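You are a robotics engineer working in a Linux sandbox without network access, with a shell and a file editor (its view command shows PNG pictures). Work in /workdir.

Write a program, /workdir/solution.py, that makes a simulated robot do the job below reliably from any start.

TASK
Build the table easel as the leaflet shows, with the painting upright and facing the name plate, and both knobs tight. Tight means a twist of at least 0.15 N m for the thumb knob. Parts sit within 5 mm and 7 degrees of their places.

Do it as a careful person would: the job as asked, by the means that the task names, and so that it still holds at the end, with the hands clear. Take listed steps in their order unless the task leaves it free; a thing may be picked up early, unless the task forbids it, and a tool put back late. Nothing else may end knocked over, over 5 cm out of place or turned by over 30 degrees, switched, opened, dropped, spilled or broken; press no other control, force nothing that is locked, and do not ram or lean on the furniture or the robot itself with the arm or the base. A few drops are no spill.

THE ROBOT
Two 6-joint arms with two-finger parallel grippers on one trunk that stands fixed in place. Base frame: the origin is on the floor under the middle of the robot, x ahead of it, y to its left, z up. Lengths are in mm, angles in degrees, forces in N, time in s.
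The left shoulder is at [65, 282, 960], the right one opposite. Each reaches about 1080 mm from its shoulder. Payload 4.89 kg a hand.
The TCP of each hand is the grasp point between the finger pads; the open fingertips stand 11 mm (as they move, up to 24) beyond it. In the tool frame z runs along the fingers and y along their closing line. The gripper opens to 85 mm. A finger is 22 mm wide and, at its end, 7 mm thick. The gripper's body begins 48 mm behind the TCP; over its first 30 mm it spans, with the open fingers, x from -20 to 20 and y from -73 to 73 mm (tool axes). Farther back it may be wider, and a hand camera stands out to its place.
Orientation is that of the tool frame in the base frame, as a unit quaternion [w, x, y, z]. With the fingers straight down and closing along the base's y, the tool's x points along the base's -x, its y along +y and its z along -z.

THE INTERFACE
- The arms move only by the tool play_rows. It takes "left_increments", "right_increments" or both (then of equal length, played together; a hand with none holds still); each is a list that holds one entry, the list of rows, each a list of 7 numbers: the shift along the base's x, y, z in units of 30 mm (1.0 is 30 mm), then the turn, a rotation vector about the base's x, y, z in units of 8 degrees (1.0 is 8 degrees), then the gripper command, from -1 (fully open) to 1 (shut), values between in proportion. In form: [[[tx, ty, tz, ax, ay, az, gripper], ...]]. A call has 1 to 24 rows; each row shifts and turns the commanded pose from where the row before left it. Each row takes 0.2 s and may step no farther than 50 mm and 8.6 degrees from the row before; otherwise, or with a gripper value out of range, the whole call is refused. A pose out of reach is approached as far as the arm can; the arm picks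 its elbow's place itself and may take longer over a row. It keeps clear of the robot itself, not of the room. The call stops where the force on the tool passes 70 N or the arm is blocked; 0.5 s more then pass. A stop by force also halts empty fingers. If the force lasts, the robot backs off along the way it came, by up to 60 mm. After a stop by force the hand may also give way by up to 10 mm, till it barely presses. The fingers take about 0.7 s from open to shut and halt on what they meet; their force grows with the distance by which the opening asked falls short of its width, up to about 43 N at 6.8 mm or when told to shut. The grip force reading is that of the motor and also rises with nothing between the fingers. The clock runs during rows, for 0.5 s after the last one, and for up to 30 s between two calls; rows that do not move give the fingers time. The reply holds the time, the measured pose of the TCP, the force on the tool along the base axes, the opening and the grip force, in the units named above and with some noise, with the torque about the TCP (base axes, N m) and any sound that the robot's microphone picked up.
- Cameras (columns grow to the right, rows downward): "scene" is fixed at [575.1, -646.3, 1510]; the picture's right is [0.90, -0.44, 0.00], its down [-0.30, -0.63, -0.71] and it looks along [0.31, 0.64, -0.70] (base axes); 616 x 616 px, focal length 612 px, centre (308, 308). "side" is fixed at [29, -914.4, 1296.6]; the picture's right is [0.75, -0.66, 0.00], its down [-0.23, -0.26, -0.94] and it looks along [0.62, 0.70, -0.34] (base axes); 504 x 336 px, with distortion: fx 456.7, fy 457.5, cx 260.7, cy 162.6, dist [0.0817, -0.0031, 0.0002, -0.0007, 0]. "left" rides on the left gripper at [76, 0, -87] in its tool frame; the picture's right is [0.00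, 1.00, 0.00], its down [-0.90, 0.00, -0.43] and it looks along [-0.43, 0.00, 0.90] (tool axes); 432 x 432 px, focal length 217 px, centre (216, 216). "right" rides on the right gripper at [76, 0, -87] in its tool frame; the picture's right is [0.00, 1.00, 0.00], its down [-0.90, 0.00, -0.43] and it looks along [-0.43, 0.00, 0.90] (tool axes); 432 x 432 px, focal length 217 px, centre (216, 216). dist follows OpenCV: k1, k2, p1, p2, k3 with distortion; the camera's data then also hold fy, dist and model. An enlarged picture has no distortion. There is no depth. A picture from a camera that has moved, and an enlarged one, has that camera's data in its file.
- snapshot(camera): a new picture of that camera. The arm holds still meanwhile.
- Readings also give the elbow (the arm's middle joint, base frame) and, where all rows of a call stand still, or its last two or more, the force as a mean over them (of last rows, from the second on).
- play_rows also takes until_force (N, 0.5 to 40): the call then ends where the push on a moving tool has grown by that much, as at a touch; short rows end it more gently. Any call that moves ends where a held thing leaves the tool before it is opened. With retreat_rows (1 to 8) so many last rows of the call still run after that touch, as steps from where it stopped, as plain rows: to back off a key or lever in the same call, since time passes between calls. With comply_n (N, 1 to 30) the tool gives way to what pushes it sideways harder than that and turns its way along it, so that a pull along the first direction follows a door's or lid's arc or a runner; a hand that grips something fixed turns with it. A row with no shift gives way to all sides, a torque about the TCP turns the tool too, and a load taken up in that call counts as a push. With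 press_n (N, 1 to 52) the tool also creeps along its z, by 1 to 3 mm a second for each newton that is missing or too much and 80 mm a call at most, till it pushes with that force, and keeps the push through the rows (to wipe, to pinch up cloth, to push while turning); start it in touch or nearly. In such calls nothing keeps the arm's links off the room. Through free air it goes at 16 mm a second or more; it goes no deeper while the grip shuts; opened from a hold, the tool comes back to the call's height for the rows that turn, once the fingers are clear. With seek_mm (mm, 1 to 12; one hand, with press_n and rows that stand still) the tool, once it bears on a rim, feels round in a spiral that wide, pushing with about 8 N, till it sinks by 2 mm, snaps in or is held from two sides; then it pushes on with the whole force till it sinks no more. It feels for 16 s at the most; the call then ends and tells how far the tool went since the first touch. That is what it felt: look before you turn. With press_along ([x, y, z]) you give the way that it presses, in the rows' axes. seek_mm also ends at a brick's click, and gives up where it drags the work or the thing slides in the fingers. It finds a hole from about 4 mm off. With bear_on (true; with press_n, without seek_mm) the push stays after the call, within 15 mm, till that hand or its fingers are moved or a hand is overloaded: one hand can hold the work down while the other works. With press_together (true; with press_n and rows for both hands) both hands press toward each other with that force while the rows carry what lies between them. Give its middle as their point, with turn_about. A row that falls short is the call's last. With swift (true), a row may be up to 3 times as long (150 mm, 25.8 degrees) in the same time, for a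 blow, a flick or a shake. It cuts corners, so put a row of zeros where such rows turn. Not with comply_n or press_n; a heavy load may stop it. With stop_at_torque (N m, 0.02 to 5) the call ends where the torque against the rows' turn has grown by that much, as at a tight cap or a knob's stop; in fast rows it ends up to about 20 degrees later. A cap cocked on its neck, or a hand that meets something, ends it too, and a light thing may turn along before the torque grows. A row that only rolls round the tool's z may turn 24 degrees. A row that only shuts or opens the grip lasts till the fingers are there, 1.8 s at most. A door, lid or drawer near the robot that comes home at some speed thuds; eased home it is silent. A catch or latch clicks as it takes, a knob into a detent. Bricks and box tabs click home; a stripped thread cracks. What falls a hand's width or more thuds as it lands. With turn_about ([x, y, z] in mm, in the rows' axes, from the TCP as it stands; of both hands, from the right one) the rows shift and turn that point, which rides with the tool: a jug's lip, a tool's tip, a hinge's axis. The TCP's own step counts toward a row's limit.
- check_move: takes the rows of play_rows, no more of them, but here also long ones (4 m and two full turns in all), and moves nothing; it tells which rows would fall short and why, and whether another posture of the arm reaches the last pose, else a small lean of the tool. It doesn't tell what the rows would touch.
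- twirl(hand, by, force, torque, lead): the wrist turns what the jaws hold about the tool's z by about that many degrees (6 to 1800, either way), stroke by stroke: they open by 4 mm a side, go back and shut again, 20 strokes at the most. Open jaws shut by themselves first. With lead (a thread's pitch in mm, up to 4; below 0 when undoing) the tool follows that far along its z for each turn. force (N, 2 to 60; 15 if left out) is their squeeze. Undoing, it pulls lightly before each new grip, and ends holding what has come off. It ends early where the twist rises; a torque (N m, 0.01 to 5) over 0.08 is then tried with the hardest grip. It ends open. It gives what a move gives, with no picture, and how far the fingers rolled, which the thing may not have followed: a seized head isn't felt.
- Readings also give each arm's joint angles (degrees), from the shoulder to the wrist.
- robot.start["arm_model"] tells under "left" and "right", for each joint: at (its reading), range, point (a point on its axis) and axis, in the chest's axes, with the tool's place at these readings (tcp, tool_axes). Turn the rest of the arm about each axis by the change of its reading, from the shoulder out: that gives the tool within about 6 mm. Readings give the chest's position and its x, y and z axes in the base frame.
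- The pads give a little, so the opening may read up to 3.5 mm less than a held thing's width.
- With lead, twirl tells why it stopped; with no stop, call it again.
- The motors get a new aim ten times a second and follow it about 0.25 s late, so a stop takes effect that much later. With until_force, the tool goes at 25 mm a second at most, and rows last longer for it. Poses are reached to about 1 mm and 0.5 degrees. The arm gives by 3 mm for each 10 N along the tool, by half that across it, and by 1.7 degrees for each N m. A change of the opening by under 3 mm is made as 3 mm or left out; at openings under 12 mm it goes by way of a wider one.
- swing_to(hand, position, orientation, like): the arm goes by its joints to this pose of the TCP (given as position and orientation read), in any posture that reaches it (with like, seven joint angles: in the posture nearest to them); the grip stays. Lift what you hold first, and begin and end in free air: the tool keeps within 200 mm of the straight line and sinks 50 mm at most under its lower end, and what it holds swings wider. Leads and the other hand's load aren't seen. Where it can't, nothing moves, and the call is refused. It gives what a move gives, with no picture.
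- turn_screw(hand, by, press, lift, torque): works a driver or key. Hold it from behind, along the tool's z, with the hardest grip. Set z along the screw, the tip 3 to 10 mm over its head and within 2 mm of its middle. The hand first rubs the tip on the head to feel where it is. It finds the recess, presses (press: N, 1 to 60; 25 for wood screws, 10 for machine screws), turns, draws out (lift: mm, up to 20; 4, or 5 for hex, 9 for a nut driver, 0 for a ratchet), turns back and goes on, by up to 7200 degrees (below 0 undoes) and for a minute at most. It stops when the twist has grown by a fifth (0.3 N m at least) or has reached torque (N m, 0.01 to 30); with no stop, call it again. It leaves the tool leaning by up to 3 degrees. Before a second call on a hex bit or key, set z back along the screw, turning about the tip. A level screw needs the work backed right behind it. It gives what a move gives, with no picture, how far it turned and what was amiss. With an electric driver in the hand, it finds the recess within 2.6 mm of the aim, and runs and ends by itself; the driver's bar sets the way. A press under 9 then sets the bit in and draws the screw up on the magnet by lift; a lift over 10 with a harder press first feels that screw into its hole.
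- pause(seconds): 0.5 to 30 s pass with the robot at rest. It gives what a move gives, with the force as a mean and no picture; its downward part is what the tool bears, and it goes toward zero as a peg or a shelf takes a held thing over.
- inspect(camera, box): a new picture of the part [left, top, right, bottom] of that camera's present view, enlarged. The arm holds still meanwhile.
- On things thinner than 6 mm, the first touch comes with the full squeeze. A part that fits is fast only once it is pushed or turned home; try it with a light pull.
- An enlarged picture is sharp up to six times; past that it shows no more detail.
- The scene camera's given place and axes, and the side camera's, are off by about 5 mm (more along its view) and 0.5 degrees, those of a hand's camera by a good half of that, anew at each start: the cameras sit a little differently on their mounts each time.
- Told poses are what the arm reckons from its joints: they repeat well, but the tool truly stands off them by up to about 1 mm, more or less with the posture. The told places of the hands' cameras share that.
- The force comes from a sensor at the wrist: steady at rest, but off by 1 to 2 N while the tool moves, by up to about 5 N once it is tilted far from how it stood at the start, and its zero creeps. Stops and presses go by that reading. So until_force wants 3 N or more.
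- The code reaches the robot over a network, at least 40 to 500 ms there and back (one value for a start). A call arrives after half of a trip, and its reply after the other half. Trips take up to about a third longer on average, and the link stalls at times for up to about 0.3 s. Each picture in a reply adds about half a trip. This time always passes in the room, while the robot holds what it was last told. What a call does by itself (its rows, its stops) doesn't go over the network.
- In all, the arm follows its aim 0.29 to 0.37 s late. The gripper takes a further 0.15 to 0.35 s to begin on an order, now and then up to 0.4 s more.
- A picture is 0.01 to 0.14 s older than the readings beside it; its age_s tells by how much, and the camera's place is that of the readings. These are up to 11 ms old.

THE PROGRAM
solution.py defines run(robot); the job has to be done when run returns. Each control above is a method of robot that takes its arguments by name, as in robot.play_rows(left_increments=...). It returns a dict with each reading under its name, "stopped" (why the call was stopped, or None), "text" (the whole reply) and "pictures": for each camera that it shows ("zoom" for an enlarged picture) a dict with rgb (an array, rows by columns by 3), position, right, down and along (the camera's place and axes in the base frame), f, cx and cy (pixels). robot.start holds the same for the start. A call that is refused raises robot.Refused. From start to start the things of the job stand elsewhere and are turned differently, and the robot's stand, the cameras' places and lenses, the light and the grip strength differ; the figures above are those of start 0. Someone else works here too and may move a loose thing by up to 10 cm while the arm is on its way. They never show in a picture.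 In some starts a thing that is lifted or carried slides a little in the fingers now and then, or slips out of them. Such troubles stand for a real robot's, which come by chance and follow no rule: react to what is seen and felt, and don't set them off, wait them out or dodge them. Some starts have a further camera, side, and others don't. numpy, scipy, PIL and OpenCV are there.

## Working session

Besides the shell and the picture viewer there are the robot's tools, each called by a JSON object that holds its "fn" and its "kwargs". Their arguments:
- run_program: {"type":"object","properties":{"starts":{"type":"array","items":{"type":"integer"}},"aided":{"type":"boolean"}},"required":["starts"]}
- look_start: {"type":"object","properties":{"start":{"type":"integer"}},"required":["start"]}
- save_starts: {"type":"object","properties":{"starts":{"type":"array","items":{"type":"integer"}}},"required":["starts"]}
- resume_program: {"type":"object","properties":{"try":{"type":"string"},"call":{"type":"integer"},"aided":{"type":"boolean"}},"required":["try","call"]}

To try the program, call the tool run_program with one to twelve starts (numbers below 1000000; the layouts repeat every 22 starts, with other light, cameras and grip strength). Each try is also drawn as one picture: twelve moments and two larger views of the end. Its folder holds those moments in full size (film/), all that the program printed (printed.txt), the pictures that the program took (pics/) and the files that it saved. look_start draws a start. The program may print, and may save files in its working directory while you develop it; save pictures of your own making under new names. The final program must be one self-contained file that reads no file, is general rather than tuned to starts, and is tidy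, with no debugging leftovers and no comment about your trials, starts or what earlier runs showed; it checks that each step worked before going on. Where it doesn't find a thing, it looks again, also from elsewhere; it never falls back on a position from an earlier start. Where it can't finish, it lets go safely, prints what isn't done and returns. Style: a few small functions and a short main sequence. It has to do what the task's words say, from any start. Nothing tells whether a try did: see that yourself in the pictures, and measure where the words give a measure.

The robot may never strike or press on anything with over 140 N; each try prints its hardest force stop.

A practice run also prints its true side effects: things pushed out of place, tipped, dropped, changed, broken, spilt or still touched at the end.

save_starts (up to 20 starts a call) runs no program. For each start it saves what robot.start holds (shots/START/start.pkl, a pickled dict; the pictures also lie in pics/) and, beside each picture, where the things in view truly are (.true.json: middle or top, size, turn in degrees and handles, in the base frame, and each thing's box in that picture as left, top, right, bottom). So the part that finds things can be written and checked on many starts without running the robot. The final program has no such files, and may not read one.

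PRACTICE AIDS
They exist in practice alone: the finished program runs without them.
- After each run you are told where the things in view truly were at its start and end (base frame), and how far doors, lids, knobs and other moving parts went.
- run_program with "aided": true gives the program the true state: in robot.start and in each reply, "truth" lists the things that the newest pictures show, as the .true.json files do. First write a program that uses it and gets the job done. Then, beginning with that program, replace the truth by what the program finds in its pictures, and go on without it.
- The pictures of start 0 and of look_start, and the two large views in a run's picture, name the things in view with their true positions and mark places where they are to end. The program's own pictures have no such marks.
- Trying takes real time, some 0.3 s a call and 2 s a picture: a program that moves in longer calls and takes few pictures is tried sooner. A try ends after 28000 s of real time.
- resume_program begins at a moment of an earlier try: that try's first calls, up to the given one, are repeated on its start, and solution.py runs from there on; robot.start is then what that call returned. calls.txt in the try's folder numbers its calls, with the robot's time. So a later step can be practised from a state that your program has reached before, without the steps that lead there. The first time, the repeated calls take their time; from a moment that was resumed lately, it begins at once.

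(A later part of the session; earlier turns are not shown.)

View /tmp/m.png

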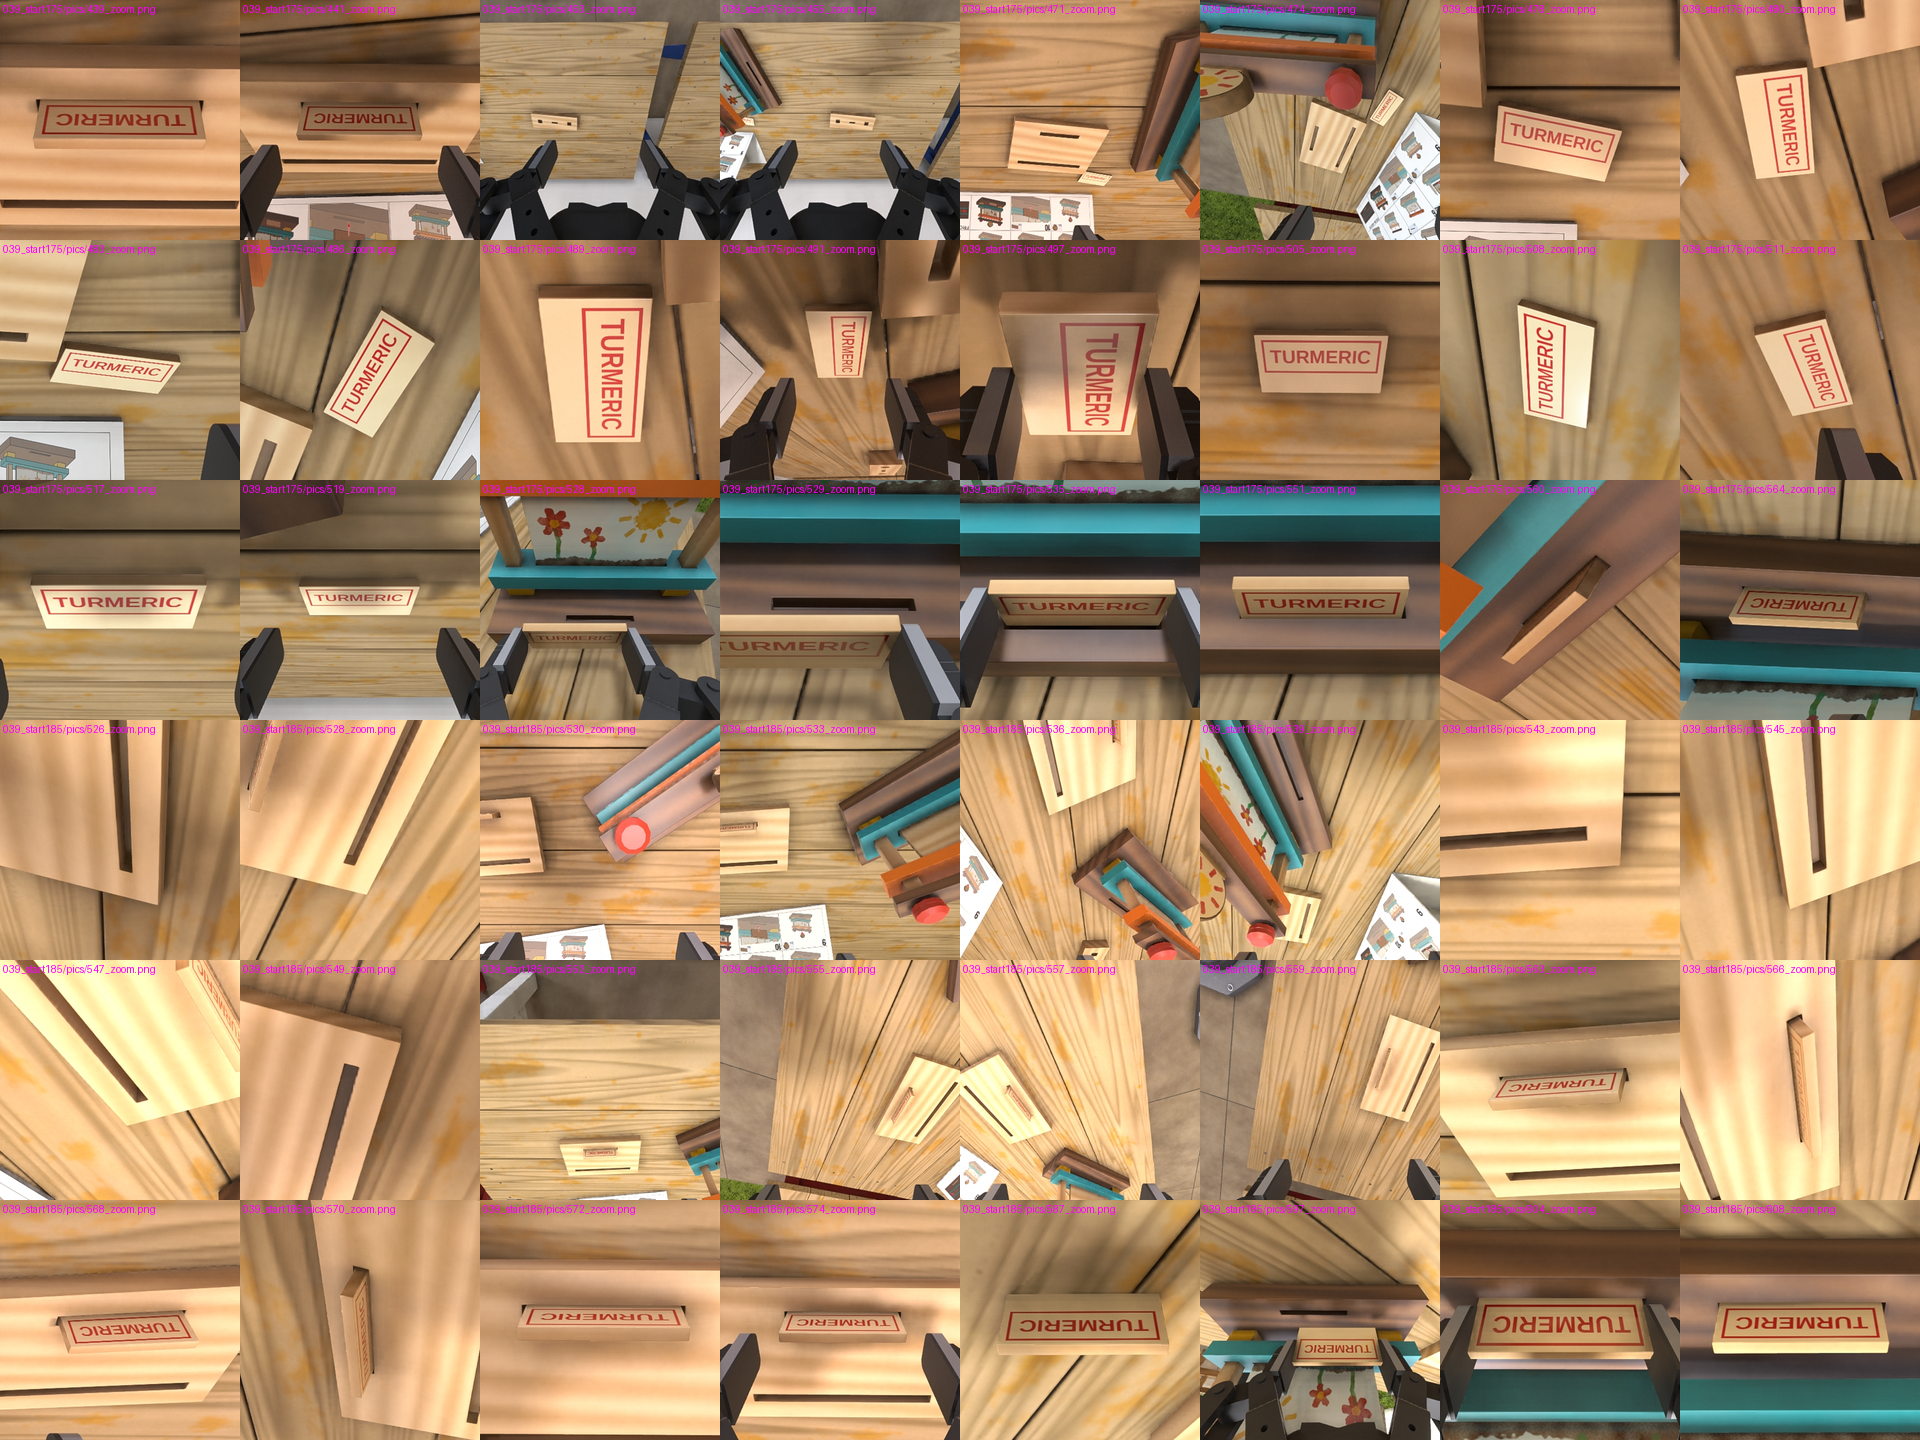

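```bash
cd /workdir; md5sum solution.py sol_v3.py; ls dev; wc -l dev/*.py | tail -30; cat dev/d_plan.py
```

```text
251c02ab368b947ab40290d987db151e  solution.py
251c02ab368b947ab40290d987db151e  sol_v3.py
a_geometry.py
b_vision.py
build.sh
c_robot.py
d_plan.py
e_find.py
e_lost.py
ed.py
f_job.py
g_main.py
lib.py
o_aim.py
o_aim2.py
o_bar.py
o_calib.py
o_cr.py
o_cr2.py
o_cr3.py
o_cr4.py
o_cr5.py
o_cr6.py
o_crest.py
o_d2.py
o_d3.py
o_d4.py
o_dbg.py
o_drop.py
o_f.py
o_f2.py
o_face.py
o_face2.py
o_feat.py
o_feat2.py
o_fing.py
o_hold.py
o_inv.py
o_k150.py
o_k151.py
o_k152.py
o_k153.py
o_knob.py
o_lens.py
o_lens2.py
o_list.py
o_m2.py
o_map.py
o_occ.py
o_peck.py
o_plan.py
o_rack.py
o_rack2.py
o_rack3.py
o_re.py
o_refit.py
o_resid.py
o_right.py
o_s.py
o_s2.py
o_sh.py
o_shape.py
o_shape2.py
o_shape3.py
o_shelf.py
o_shelf2.py
o_show.py
o_slot.py
o_slot2.py
o_stats.py
o_stud.py
o_tab.py
o_van.py
t_collect.py
t_drop.py
t_force.py
t_job.py
t_log.py
t_resume.py
t_seek.py
t_truth.py
t_x.py
tables.pkl
util.py
x0.py
    26 dev/o_refit.py
    21 dev/o_resid.py
    47 dev/o_right.py
    16 dev/o_s.py
    16 dev/o_s2.py
    19 dev/o_sh.py
    11 dev/o_shape.py
    19 dev/o_shape2.py
    17 dev/o_shape3.py
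    11 dev/o_shelf.py
    11 dev/o_shelf2.py
     8 dev/o_show.py
    27 dev/o_slot.py
    21 dev/o_slot2.py
    16 dev/o_stats.py
    18 dev/o_stud.py
    11 dev/o_tab.py
    25 dev/o_van.py
    18 dev/t_collect.py
    43 dev/t_drop.py
    34 dev/t_force.py
    20 dev/t_job.py
   206 dev/t_log.py
    16 dev/t_resume.py
    73 dev/t_seek.py
    48 dev/t_truth.py
    28 dev/t_x.py
    35 dev/util.py
    44 dev/x0.py
  3717 total


# ---------------------------------------------------------------- planning

SOCKET = 6.0                             # the sockets' floor above the table
# The leaflet's steps in order: each part's seat in the base's frame.
SEATS = {
    'post 1': (SPAN, POST_LINE, SOCKET), 'post 2': (-SPAN, POST_LINE, SOCKET),
    'collar 1': (SPAN, POST_LINE, 30), 'collar 2': (-SPAN, POST_LINE, 30),
    'ledge': (0, POST_LINE, 50),
    'painting': (0, POST_LINE, 56),
    'bar': (0, POST_LINE, 137),
    'rail': (0, POST_LINE, SOCKET + SHOULDER),
    'knob 1': (SPAN, POST_LINE, SOCKET + SHOULDER + 12), 'knob 2': (-SPAN, POST_LINE, SOCKET + SHOULDER + 12),
    'crest': (0, POST_LINE, SOCKET + SHOULDER + 3),
    'plate': (0, SLOT_LINE, 20),
}
# Heights above the table at which a part's underside is clear of everything that it goes onto.
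ENTRY = {'post': 30, 'painting': 68, 'crest': SOCKET + SHOULDER + 12, 'plate': 30}
ENTRY.update(dict.fromkeys(('collar', 'ledge', 'bar', 'rail', 'knob'), SOCKET + 186))
# Turns about z under which a part looks the same.
ALIKE = {'post': (0, 90, 180, 270), 'collar': (0, 90, 180, 270), 'knob': range(0, 360, 30),
         'ledge': (0, 180), 'bar': (0, 180), 'rail': (0, 180), 'crest': (0, 180)}
FLAT = ('collar', 'knob', 'ledge', 'bar', 'rail')
LIFT = 30.0


class Grip:
    """Where the tool stands in a part's frame, the width that it holds, and how awkward that is."""

    def __init__(self, point, yaw, lean, width, depth=None, floor=2.5, cost=0.0):
        s, c = abs(np.sin(np.radians(lean))), np.cos(np.radians(lean))
        if depth is None:                # as deep as the floor allows
            depth = (point[2] - floor - 11 * s) / c
        self.T = tool(point, yaw, lean) @ shift(z=depth - fingertip(width))
        self.lean, self.width, self.open = lean, width, min(width + 18, 85)
        self.cost = cost + abs(lean) / 10


def bar_grips(width, height):
    return [Grip((x, 0, height / 2), yaw, lean, width, cost=abs(x) / 20)
            for x in (0, -20, 20, -45, 45) for yaw in (0, 180) for lean in (0, 15, 30, -15, -30)]


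def hole_grips(kind, y, hole):
    """Grips for dragging: a corner of one finger in a square hole, the other finger outside."""
    half, grips = SIZE[kind] / 2, []
    for end, lean in product((1, -1), (25, 35, 42)):
        s, c = np.sin(np.radians(lean)), np.cos(np.radians(lean))
        for out, wall in ((end * X, half[0] - SPAN), (Y, half[1] - y), (-Y, half[1] + y)):
            width = wall - hole / 2
            for ahead in (np.cross(out, Z), np.cross(Z, out)):
                corner = ((end * SPAN, y, 2 * half[2] + 1.2 - hole * s * c) + out * (wall - width / 2)
                          + ahead * hole * (s * s - 0.5))
                yaw = np.degrees(np.arctan2(ahead[1], ahead[0]))
                grips.append(Grip(corner + 11 * (c * ahead + s * Z), yaw, lean, width, 0, cost=40 / width))
                grips[-1].open = width + 8
    return grips


GRIPS = {
    'post': [Grip((0, 0, SHOULDER - 18), yaw, lean, 14, 14) for yaw in ALIKE['post'] for lean in (0, 15, 30, 40)],
    'collar': [Grip((0, 0, 12), yaw, lean, 28) for yaw in ALIKE['collar'] for lean in (0, 20, 35, 42, -35, -42)],
    'knob': [Grip((0, 0, 11), yaw, lean, 26, floor=4 - abs(lean) / 25)
             for yaw in ALIKE['knob'] for lean in (0, 20, 38, -35)],
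    'ledge': bar_grips(42, 18), 'bar': bar_grips(28, 16), 'rail': bar_grips(26, 12),
    'painting': [Grip((x, 0, 77), yaw, lean, 6, 13, cost=abs(x) / 20)
                 for x in (0, -30, 30) for yaw in (0, 180) for lean in (0, 15, 30)],
    'crest': [Grip((0, 0, 42), yaw, lean, 12, 12) for yaw in (0, 180) for lean in (0, 15, 30, 40)]
    + [Grip((0, 0, 36), yaw, lean, 50, 10, cost=6) for yaw in (90, 270) for lean in (0, 25)],
    'plate': [Grip((0, 0, 25), 90, lean, 70, floor=13) for lean in (15, 22, 30, 40)]
    + [Grip((0, 0, 25), 270, -36, 70, floor=13)],
}
DRAGS = {'base': hole_grips('base', POST_LINE, 15), 'ledge': hole_grips('ledge', 0, 15.4),
         'bar': hole_grips('bar', 0, 15.4)}


# Points at which a fallen part may be pinched.
PINCHES = {kind: [(x, 0, SIZE[kind][2] / 2) for x in (0, -35, 35, -65, 65)] for kind in ('ledge', 'bar', 'rail')}
PINCHES |= {'post': [(0, 0, z) for z in (155, 140, 120, 90, 55, 20)], 'collar': [(0, 0, 10)], 'knob': [(0, 0, 11)],
            'crest': [(0, 0, 36)], 'plate': [(0, 0, 20)], 'painting': list(product((0, -54, 54), [0], (79, 45, 11)))}
# Turns that lay a part on the table in ways that it keeps, the most useful first, or on an edge to sink flat from.
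RESTS = dict.fromkeys(FLAT, (0 * X, 90 * Y, -90 * Y, 90 * X, -90 * X, 180 * X, 50 * X, -50 * X))
RESTS |= {'post': RESTS['bar'][1:5], 'crest': (90 * X, -90 * X), 'plate': (0 * X, -90 * X, 90 * X, 180 * X)}
# The floors of the slots in which the painting can stand while the hand changes its grip.
SLOTS = {'ledge': (0, 0, 6), 'panel block': (0, 35, 6)}
PAD = np.array([(x, 0, -z) for x, z in product(range(-10, 11, 2), range(1, 28, 2)) if abs(x) < z + 8])


@cache
def pinches(kind):
    """Tool poses in a part's frame, from all round it, each with the width that it holds."""
    poses, middle = [], Z * SIZE[kind][2] / 2
    for axis, frame in enumerate((turn(90 * Z), np.eye(4), turn(90 * X))):
        width = SIZE[kind][axis]
        for point, yaw, lean in product(PINCHES[kind] if width < 76 else [], (0, 180), range(0, 360, 15)):
            centre = np.where(np.arange(3) == axis, middle, point)
            poses.append((shift(*centre) @ frame @ tool((0, 0, 0), yaw, lean) @ shift(z=11 - fingertip(width)), width))
    return poses


def free_grips(kind, places):
    """Grips that suit a part in each of these places (pose, solids), as deep as what bears it allows."""
    body, margin = Solids([Part(kind, np.eye(4))]), min(2.2, SIZE[kind].min() / 5)
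    for T, width in pinches(kind):
        upward = [pose[2, :3] @ T[:3, 2] for pose, _ in places]
        if max(upward) > (0.05 if kind == 'painting' else -0.4):
            continue
        for pose, solids in places * 2:
            room = solids.clearance(placed(pose @ T, np.r_[gripper(width), gripper(width + 8)]))
            T = inv(pose) @ over(pose @ T, max(0, margin - room))
        pads = [carry(T, PAD + (0, side * (width / 2 - 1.5), fingertip(width))) for side in (1, -1)]
        cover = 4 * min((body.distance(pad) < 0).sum() for pad in pads)
        balls = np.vstack([placed(inv(pose) @ over(pose @ T, up), gripper(width + 4))
                           for (pose, _), up in product(places, (0, 12, 24))])
        if cover > 15 and (body.distance(balls[:, :3]) > balls[:, 3] + 1).all():
            cost = 300 / cover + norm(T[:3, 3] - Z * SIZE[kind][2] / 2) / 25 + sum(12 * (1 + u) ** 2 for u in upward)
            grip = Grip((0, 0, 0), 0, 0, width, 0, cost=cost + 10)
            grip.T = T
            yield grip


def strain(hand, poses, solids, opening):
    """How awkward these tool poses are for the arm; infinite if out of reach or in collision."""
    angles = [joints(hand.side, T) for T in poses]
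    if any(q is None for q in angles):
        return np.inf
    room = min(hand.room(T, solids, opening) for T in poses)
    elbow, roll = np.degrees(min(q[2] for q in angles)), np.degrees(max(abs(q[5]) for q in angles))
    return np.inf if room < 2 else max(0, 35 - elbow) / 5 + (roll / 110) ** 3 + max(0, 6 - room)


def plan_carry(cell, part, goal, rise, before, after, seating=True):
    """The best (cost, hand, grip, goal) to lift a part from among 'before' and lower it among 'after'.

    Without 'before', only the setting down is planned.
    """
    plain = not before or (upright(part.T) and upright(goal))
    best, grips = (np.inf, None, None, None), GRIPS[part.kind] if plain else []
    if not (seating and (plain or part.kind in (*FLAT, 'painting'))):
        grips = [*grips, *free_grips(part.kind, [(part.T, before), (goal, after)])]
    for grip, hand in product(grips, cell.hands):
        if grip.cost >= best[0] or (seating and part.kind == 'knob' and grip.lean):
            continue
        cost = grip.cost
        if before:
            cost += strain(hand, [over(part.T @ grip.T, z) for z in (0, LIFT)], before, grip.open)
        for yaw in ALIKE.get(part.kind, (0,)) if seating and before else (0,):
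            if cost < best[0]:
                end = goal @ turn(yaw * Z)
                poses = [shift(z=z) @ end @ grip.T for z in np.linspace(0, rise, int(rise / 35) + 2)]
                total = cost + strain(hand, poses, after, min(grip.width + 8, 85))
                best = min(best, (total, hand, grip, end), key=lambda option: option[0])
    return best


def plan_seating(cell, name, site, away=(), source=None):
    """plan_carry for a step, with the easel built up to it on this site and some parts away."""
    part, done = cell.parts[name], list(SEATS)[:list(SEATS).index(name)]
    built = [Part('base', site)] + [Part(cell.parts[n].kind, site @ shift(*SEATS[n])) for n in done]
    solids = Solids(built + cell.others(part, *away, *(cell.parts[n] for n in done + ['base'])))
    rise = ENTRY[part.kind] - SEATS[name][2] + 22
    source = source or (None if part in away else part)
    return plan_carry(cell, source or part, site @ shift(*SEATS[name]), rise, source and solids, solids)


def plan_drag(cell, part, goal, away=()):
    """The best (cost, hand, grip) to drag a part to the goal by one of its holes."""
    path, solids = [part.T] + line(part.T, goal, 30, 10), cell.solids(but=[part, *away])
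    path += [shift(z=15) @ part.T, shift(z=15) @ goal]
    options = [(grip.cost + strain(hand, [T @ grip.T for T in path], solids, grip.open), hand, grip)
               for grip, hand in product(DRAGS[part.kind], cell.hands)]
    return min([(np.inf, None, None)] + options, key=lambda option: option[0])


def sweep(part, goal):
    """The room that a part takes on its way to the goal."""
    return Solids([Part(part.kind, T) for T in [part.T] + line(part.T, goal, 20, 8)])


def reach(point):
    """How far a point lies from the nearer shoulder."""
    return np.hypot(point[0] - 60, abs(point[1]) - 420)


def on_table(cell, points, margin):
    return ((points[..., :2] > cell.table[0] + margin) & (points[..., :2] < cell.table[1] - margin)).all()


def choose_site(cell):
    """Where both arms can work on the base, and the parts that have to make way for it."""
    base, options = cell.parts['base'], []
    others = cell.others(base)
    outlines = [part.points() for part in others]
    spots = [shift(x, y, TABLE) @ turn((heading(base.T) + yaw) * Z)
             for x, y, yaw in product(range(660, 841, 20), range(-160, 161, 20), range(-90, 91, 15))]
    for site in [base.T] + spots:
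        posts = carry(site, [SEATS['post 1'], SEATS['post 2']])
        left, right = (norm(posts[:, :2] - (60, y), axis=1) for y in (420, -420))
        stretch = max(left.mean(), right.mean(), np.minimum(left, right).max())
        if stretch > 870 or not on_table(cell, Part('base', site).points(), 8):
            continue
        swept = sweep(base, site)
        tower = Solids([Part('rail', site @ shift(y=POST_LINE))])
        away = [part for part, outline in zip(others, outlines) if swept.distance(outline).min() < 10
                or (part.kind in FLAT and tower.distance(part.at()[None])[0] < 70)]
        if all(part.kind in FLAT for part in away):
            d, r = gap(base.T, site)
            cost = 10 * len(away) + norm(d) / 50 + norm(r) / 30 + max(0, max(stretch, right.max()) - 830) / 8
            options.append((cost, site, away))
    best, tried = (np.inf, None, None), 0
    for cost, site, away in sorted(options, key=lambda option: option[0]):
        if site is not base.T:
            cost += plan_drag(cell, base, site, away)[0]
        for name in ('plate', 'knob 1', 'knob 2', 'painting', 'crest', *list(SEATS)[:5], 'bar', 'rail'):
            if cost < best[0]:
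                step = plan_seating(cell, name, site, away)[0]
                if np.isinf(step) and cell.parts[name].kind in FLAT:
                    step = 10 + plan_seating(cell, name, site, [*away, cell.parts[name]])[0]
                cost += step * 0.5
        best = min(best, (cost, site, away), key=lambda option: option[0])
        tried += np.isfinite(best[0])
        if tried >= 12:
            break
    if best[1] is None:
        raise Trouble('there is no place for the base within reach of both arms')
    return best[1:]


def resting(kind, way):
    """A part turned this way and laid on the table's plane, with its middle over the origin."""
    part = Part(kind, turn(way))
    return shift(*-part.middle()[:2], TABLE - part.points()[:, 2].min()) @ part.T


def sunk_flat(part):
    """A part as it comes to lie after it is let go."""
    flat = shift(*part.middle()[:2], TABLE) @ turn(heading(part.T) * Z)
    return Part(part.kind, flat) if 0.2 < part.T[2, 2] < 0.9 else part


def free_spots(cell, part, lane, rest):
    """A part at places on the table, nearest first, that are free and off the lane."""
    taken, here = cell.solids(but=[part]), part.middle()
    pitch, margin, yaws = (25, 24, range(0, 360, 30)) if upright(rest) else (60, 45, range(0, 360, 45))
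    if part.kind == 'knob' and upright(rest) and upright(part.T):
        yaws = (heading(part.T),)
    spots = [(np.hypot(x - here[0], y - here[1]) + abs((yaw - heading(part.T) + 180) % 360 - 180) / 2, x, y, yaw)
             for x, y, yaw in product(range(600, 976, pitch), range(-650, 651, pitch), yaws)]
    for _, x, y, yaw in sorted(spots):
        spot = Part(part.kind, shift(x, y) @ turn(yaw * Z) @ rest)
        if reach((x, y)) < 940 and on_table(cell, spot.points(), margin):
            if min(taken.distance(spot.points()).min(), lane.distance(spot.points()).min()) > margin:
                yield spot


def can_turn(cell, part, rest, solids):
    """Whether a hand can take the part so as to lay it down in this way."""
    grips = free_grips(part.kind, [(part.T, solids), (rest, Solids([]))])
    return any(strain(hand, [part.T @ grip.T], solids, grip.open) < np.inf for grip in grips for hand in cell.hands)


def racks(cell):
    """The painting as it may stand in a slot, upright or on any other edge."""
    slots = [cell.parts[holder].T @ shift(*floor - TABLE * Z) for holder, floor in SLOTS.items()]
    return [Part('painting', slot @ turn(yaw * Z) @ resting('painting', roll * Y))
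            for roll, slot, yaw in product((0, 90, -90, 180), slots, (0, 180))]


def shows_front(painting):
    """Whether the hands can see the painting's front, and so tell its top."""
    return painting.T[0, 1] > -0.5 and painting.T[2, 1] < 0.5


def plan_racking(cell, part, solids):
    """The first (spot, hand, grip) of the fewest moves into slots that make the painting ready to be seated."""
    spots, queue = racks(cell), [(part, None)] * can_turn(cell, part, part.T, solids)
    for source, first in queue:
        for spot in [spot for spot in spots if shows_front(source) or shows_front(spot)]:
            _, hand, grip, _ = plan_carry(cell, source, spot.T, LIFT, solids, solids, seating=False)
            if hand:
                spots.remove(spot)
                queue.append((spot, first or (spot.T, hand, grip)))
                if upright(spot.T) and plan_seating(cell, 'painting', cell.parts['base'].T, source=spot)[1]:
                    return queue[-1][1]
    return None, None, None


def plan_relocation(cell, name, site, lane):
    """The (spot, hand, grip) that brings a part nearest to being seated; no hand means a drag, no spot a slide."""
    part, solids = cell.parts[name], cell.solids(but=[cell.parts[name]])
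    if name == 'painting':
        return plan_racking(cell, part, solids)
    outlines = np.vstack([other.points() for other in cell.others(part)])
    rests = [resting(part.kind, way) for way in RESTS[part.kind]]
    rests = [rest for rest in rests if (upright(rest) and upright(part.T)) or can_turn(cell, part, rest, solids)]
    wishes = (lambda spot: upright(spot.T) and plan_seating(cell, name, site, source=spot)[0] < 9,
              lambda spot: plan_seating(cell, name, site, source=spot)[1],
              lambda spot: not upright(spot.T) and can_turn(cell, spot, resting(part.kind, 0 * X), solids),
              lambda spot: norm(spot.middle() - part.middle()) > 50 and norm(spot.middle()[:2] - (60, 0)) < 800)
    for wish, rest in product(wishes, rests):
        for spot in islice((spot for spot in free_spots(cell, part, lane, rest) if wish(sunk_flat(spot))), 150):
            _, hand, grip, _ = plan_carry(cell, part, spot.T, LIFT, solids, solids, seating=False)
            if hand or (part.kind in DRAGS and upright(part.T) and upright(spot.T)
                        and sweep(part, spot.T).distance(outlines).min() > 8 and plan_drag(cell, part, spot.T)[1]):
                return spot.T, hand, grip
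    return None, None, None


def presses(part):
    """Tool poses in a lying part's frame that set the fingertips on its top, each with its opening."""
    size, up = SIZE[part.kind], abs(part.T[2, :3]).argmax()
    along = np.where(np.arange(3) == up, 0, size).argmax()
    z, y = np.eye(3)[up] * np.sign(part.T[2, up]), np.eye(3)[along]
    face, opening = shift(*Z * size[2] / 2 + z * size[up] / 2), 80 if size[along] > 100 else 0
    face[:3, :3] = np.c_[np.cross(y, z), y, z]
    spots = ((0, 0), (5, 0), (-5, 0), (0, size[along] / 9), (0, -size[along] / 9))
    for spot, lean, yaw in product(spots, (0, 25, -25, 40), (0, 180, 90, 270)):
        if yaw % 180 == 0 or opening == 0 or part.kind == 'painting':
            spread = opening if yaw % 180 == 0 else 0.7 * opening
            yield face @ tool((*spot, abs(lean) / 8), yaw, lean) @ shift(z=-fingertip(spread)), spread


def slide_goal(cell, part, solids):
    """A test of where a part's slide may end: in the open, or if it is too wide to span, over the table's edge."""
    points, middle = part.points(), part.middle()
    brink = Solids.front + 3 + np.ptp(points[:, 0]) / 6

    @cache
    def can_rack(y):
        return plan_racking(cell, Part(part.kind, shift(brink + 3 - middle[0], y - middle[1]) @ part.T), solids)[1]

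    def over_edge(here):
        y = 30 * round(here[1] / 30)
        return (brink, y, here[2]) if norm(here[:2] - (brink, y)) < 7 and can_rack(y) else None

    def in_open(here):
        flat = (points - middle + here) * (1, 1, 0) + (TABLE + 8) * Z
        return here if solids.distance(flat).min() > 24 and on_table(cell, flat, 10) and reach(here) < 860 else None

    return over_edge if part.kind == 'painting' and part.lies_flat() else in_open


def slide_path(cell, part, solids):
    """Poses by which a part slides round the solids to where it can be gripped; none if it is hemmed in."""
    points, middle, goal = part.points(), part.middle(), slide_goal(cell, part, solids)
    room, length = min(2, solids.distance(points).min() - 0.5), part.T[:3, SIZE[part.kind].argmax()]
    steps = 8 * turn(np.degrees(np.arctan2(length[1], length[0])) * Z)[:3, :2]
    top = part.T[:3, abs(part.T[2, :3]).argmax()]
    downhill = steps.T @ top / top[2]
    queue, seen = [(0, (0, 0), [])], set()
    while queue:
        cost, node, path = heappop(queue)
        if node in seen:
            continue
        seen.add(node)
        here = middle + steps @ node
        spare = solids.distance(points + here - middle).min()
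        if path and (spare < room or not on_table(cell, here, 12)):
            continue
        if path and (end := goal(here)) is not None:
            return [shift(*place - middle) @ part.T for place in (*path, end)]
        cramped = (max(0, 100 - solids.distance(here[None] + 130 * Z)[0]) + max(0, reach(here) - 880)
                   + 3 * max(0, 18 - spare) + 40 * (not on_table(cell, here, 50)))
        for step in product((-1, 0, 1), repeat=2):
            price = 3 * norm(step) + cramped / 5 + 15 * max(0, downhill @ step - 2)
            heappush(queue, (cost + price, tuple(np.add(node, step)), [*path, tuple(here)]))
    return []


def plan_slide(cell, part, path):
    """The (poses, hand, tool pose in the part's frame, opening) that slide a part farthest along a path."""
    solids = cell.solids(but=[part])
    options = [(list(takewhile(lambda T: hand.room(T @ press, solids, opening) > 3, path)), hand, press, opening)
               for (press, opening), hand in product(presses(part), cell.hands)]
    best = max(options, key=lambda option: len(option[0]))
    if len(best[0]) < 2:
        raise Trouble(f'the {part.kind} is out of reach')
    return best


def plan_shove(cell, part):
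    """The (hand, tool pose, push) by which shut fingers send a leaning part onto the bare table; None if none do."""
    solids, everything, points, options = cell.solids(but=[part]), cell.solids(), part.points(), []
    flat, room = points * (1, 1, 0) + (TABLE + 3) * Z, min(0, solids.distance(points).min()) - 1.5
    for yaw in range(0, 360, 10):
        way, across = turn(yaw * Z)[:3, :2].T
        free = takewhile(lambda d: solids.distance(points + d * way).min() > room
                         and on_table(cell, part.middle() + d * way, 25), range(0, 260, 10))
        length = next((d for d in free if solids.distance(flat + d * way).min() > 3), None)
        if length is not None:
            behind = points[(points - part.middle()) @ way < 0]
            back = behind[np.argsort(abs((behind - part.middle()) @ across))[:4]]
            square = abs(way @ part.T[:3, :3]).max() / norm(part.T[:2, :3], axis=0)[abs(way @ part.T[:3, :3]).argmax()]
            options.append((length + 600 * (1 - square), yaw, length + 25, way, back.mean(0)))
    for _, yaw, length, way, back in sorted(options):
        heights = np.arange(TABLE + 3, back[2] - 1, 3)
        for height, lean, roll, hand in product(heights, (0, 20, -20), (90, 270, 0, 180), cell.hands):
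            start = tool((*(back - 20 * way)[:2], height + abs(lean) / 8), yaw + roll, lean) @ shift(z=-fingertip(0))
            if hand.room(start, everything, 0) > 2 and all(
                    hand.room(shift(*d * way) @ start, solids, 0) > 2 for d in range(length, 0, -10)):
                return hand, start, length * way
    return None
```

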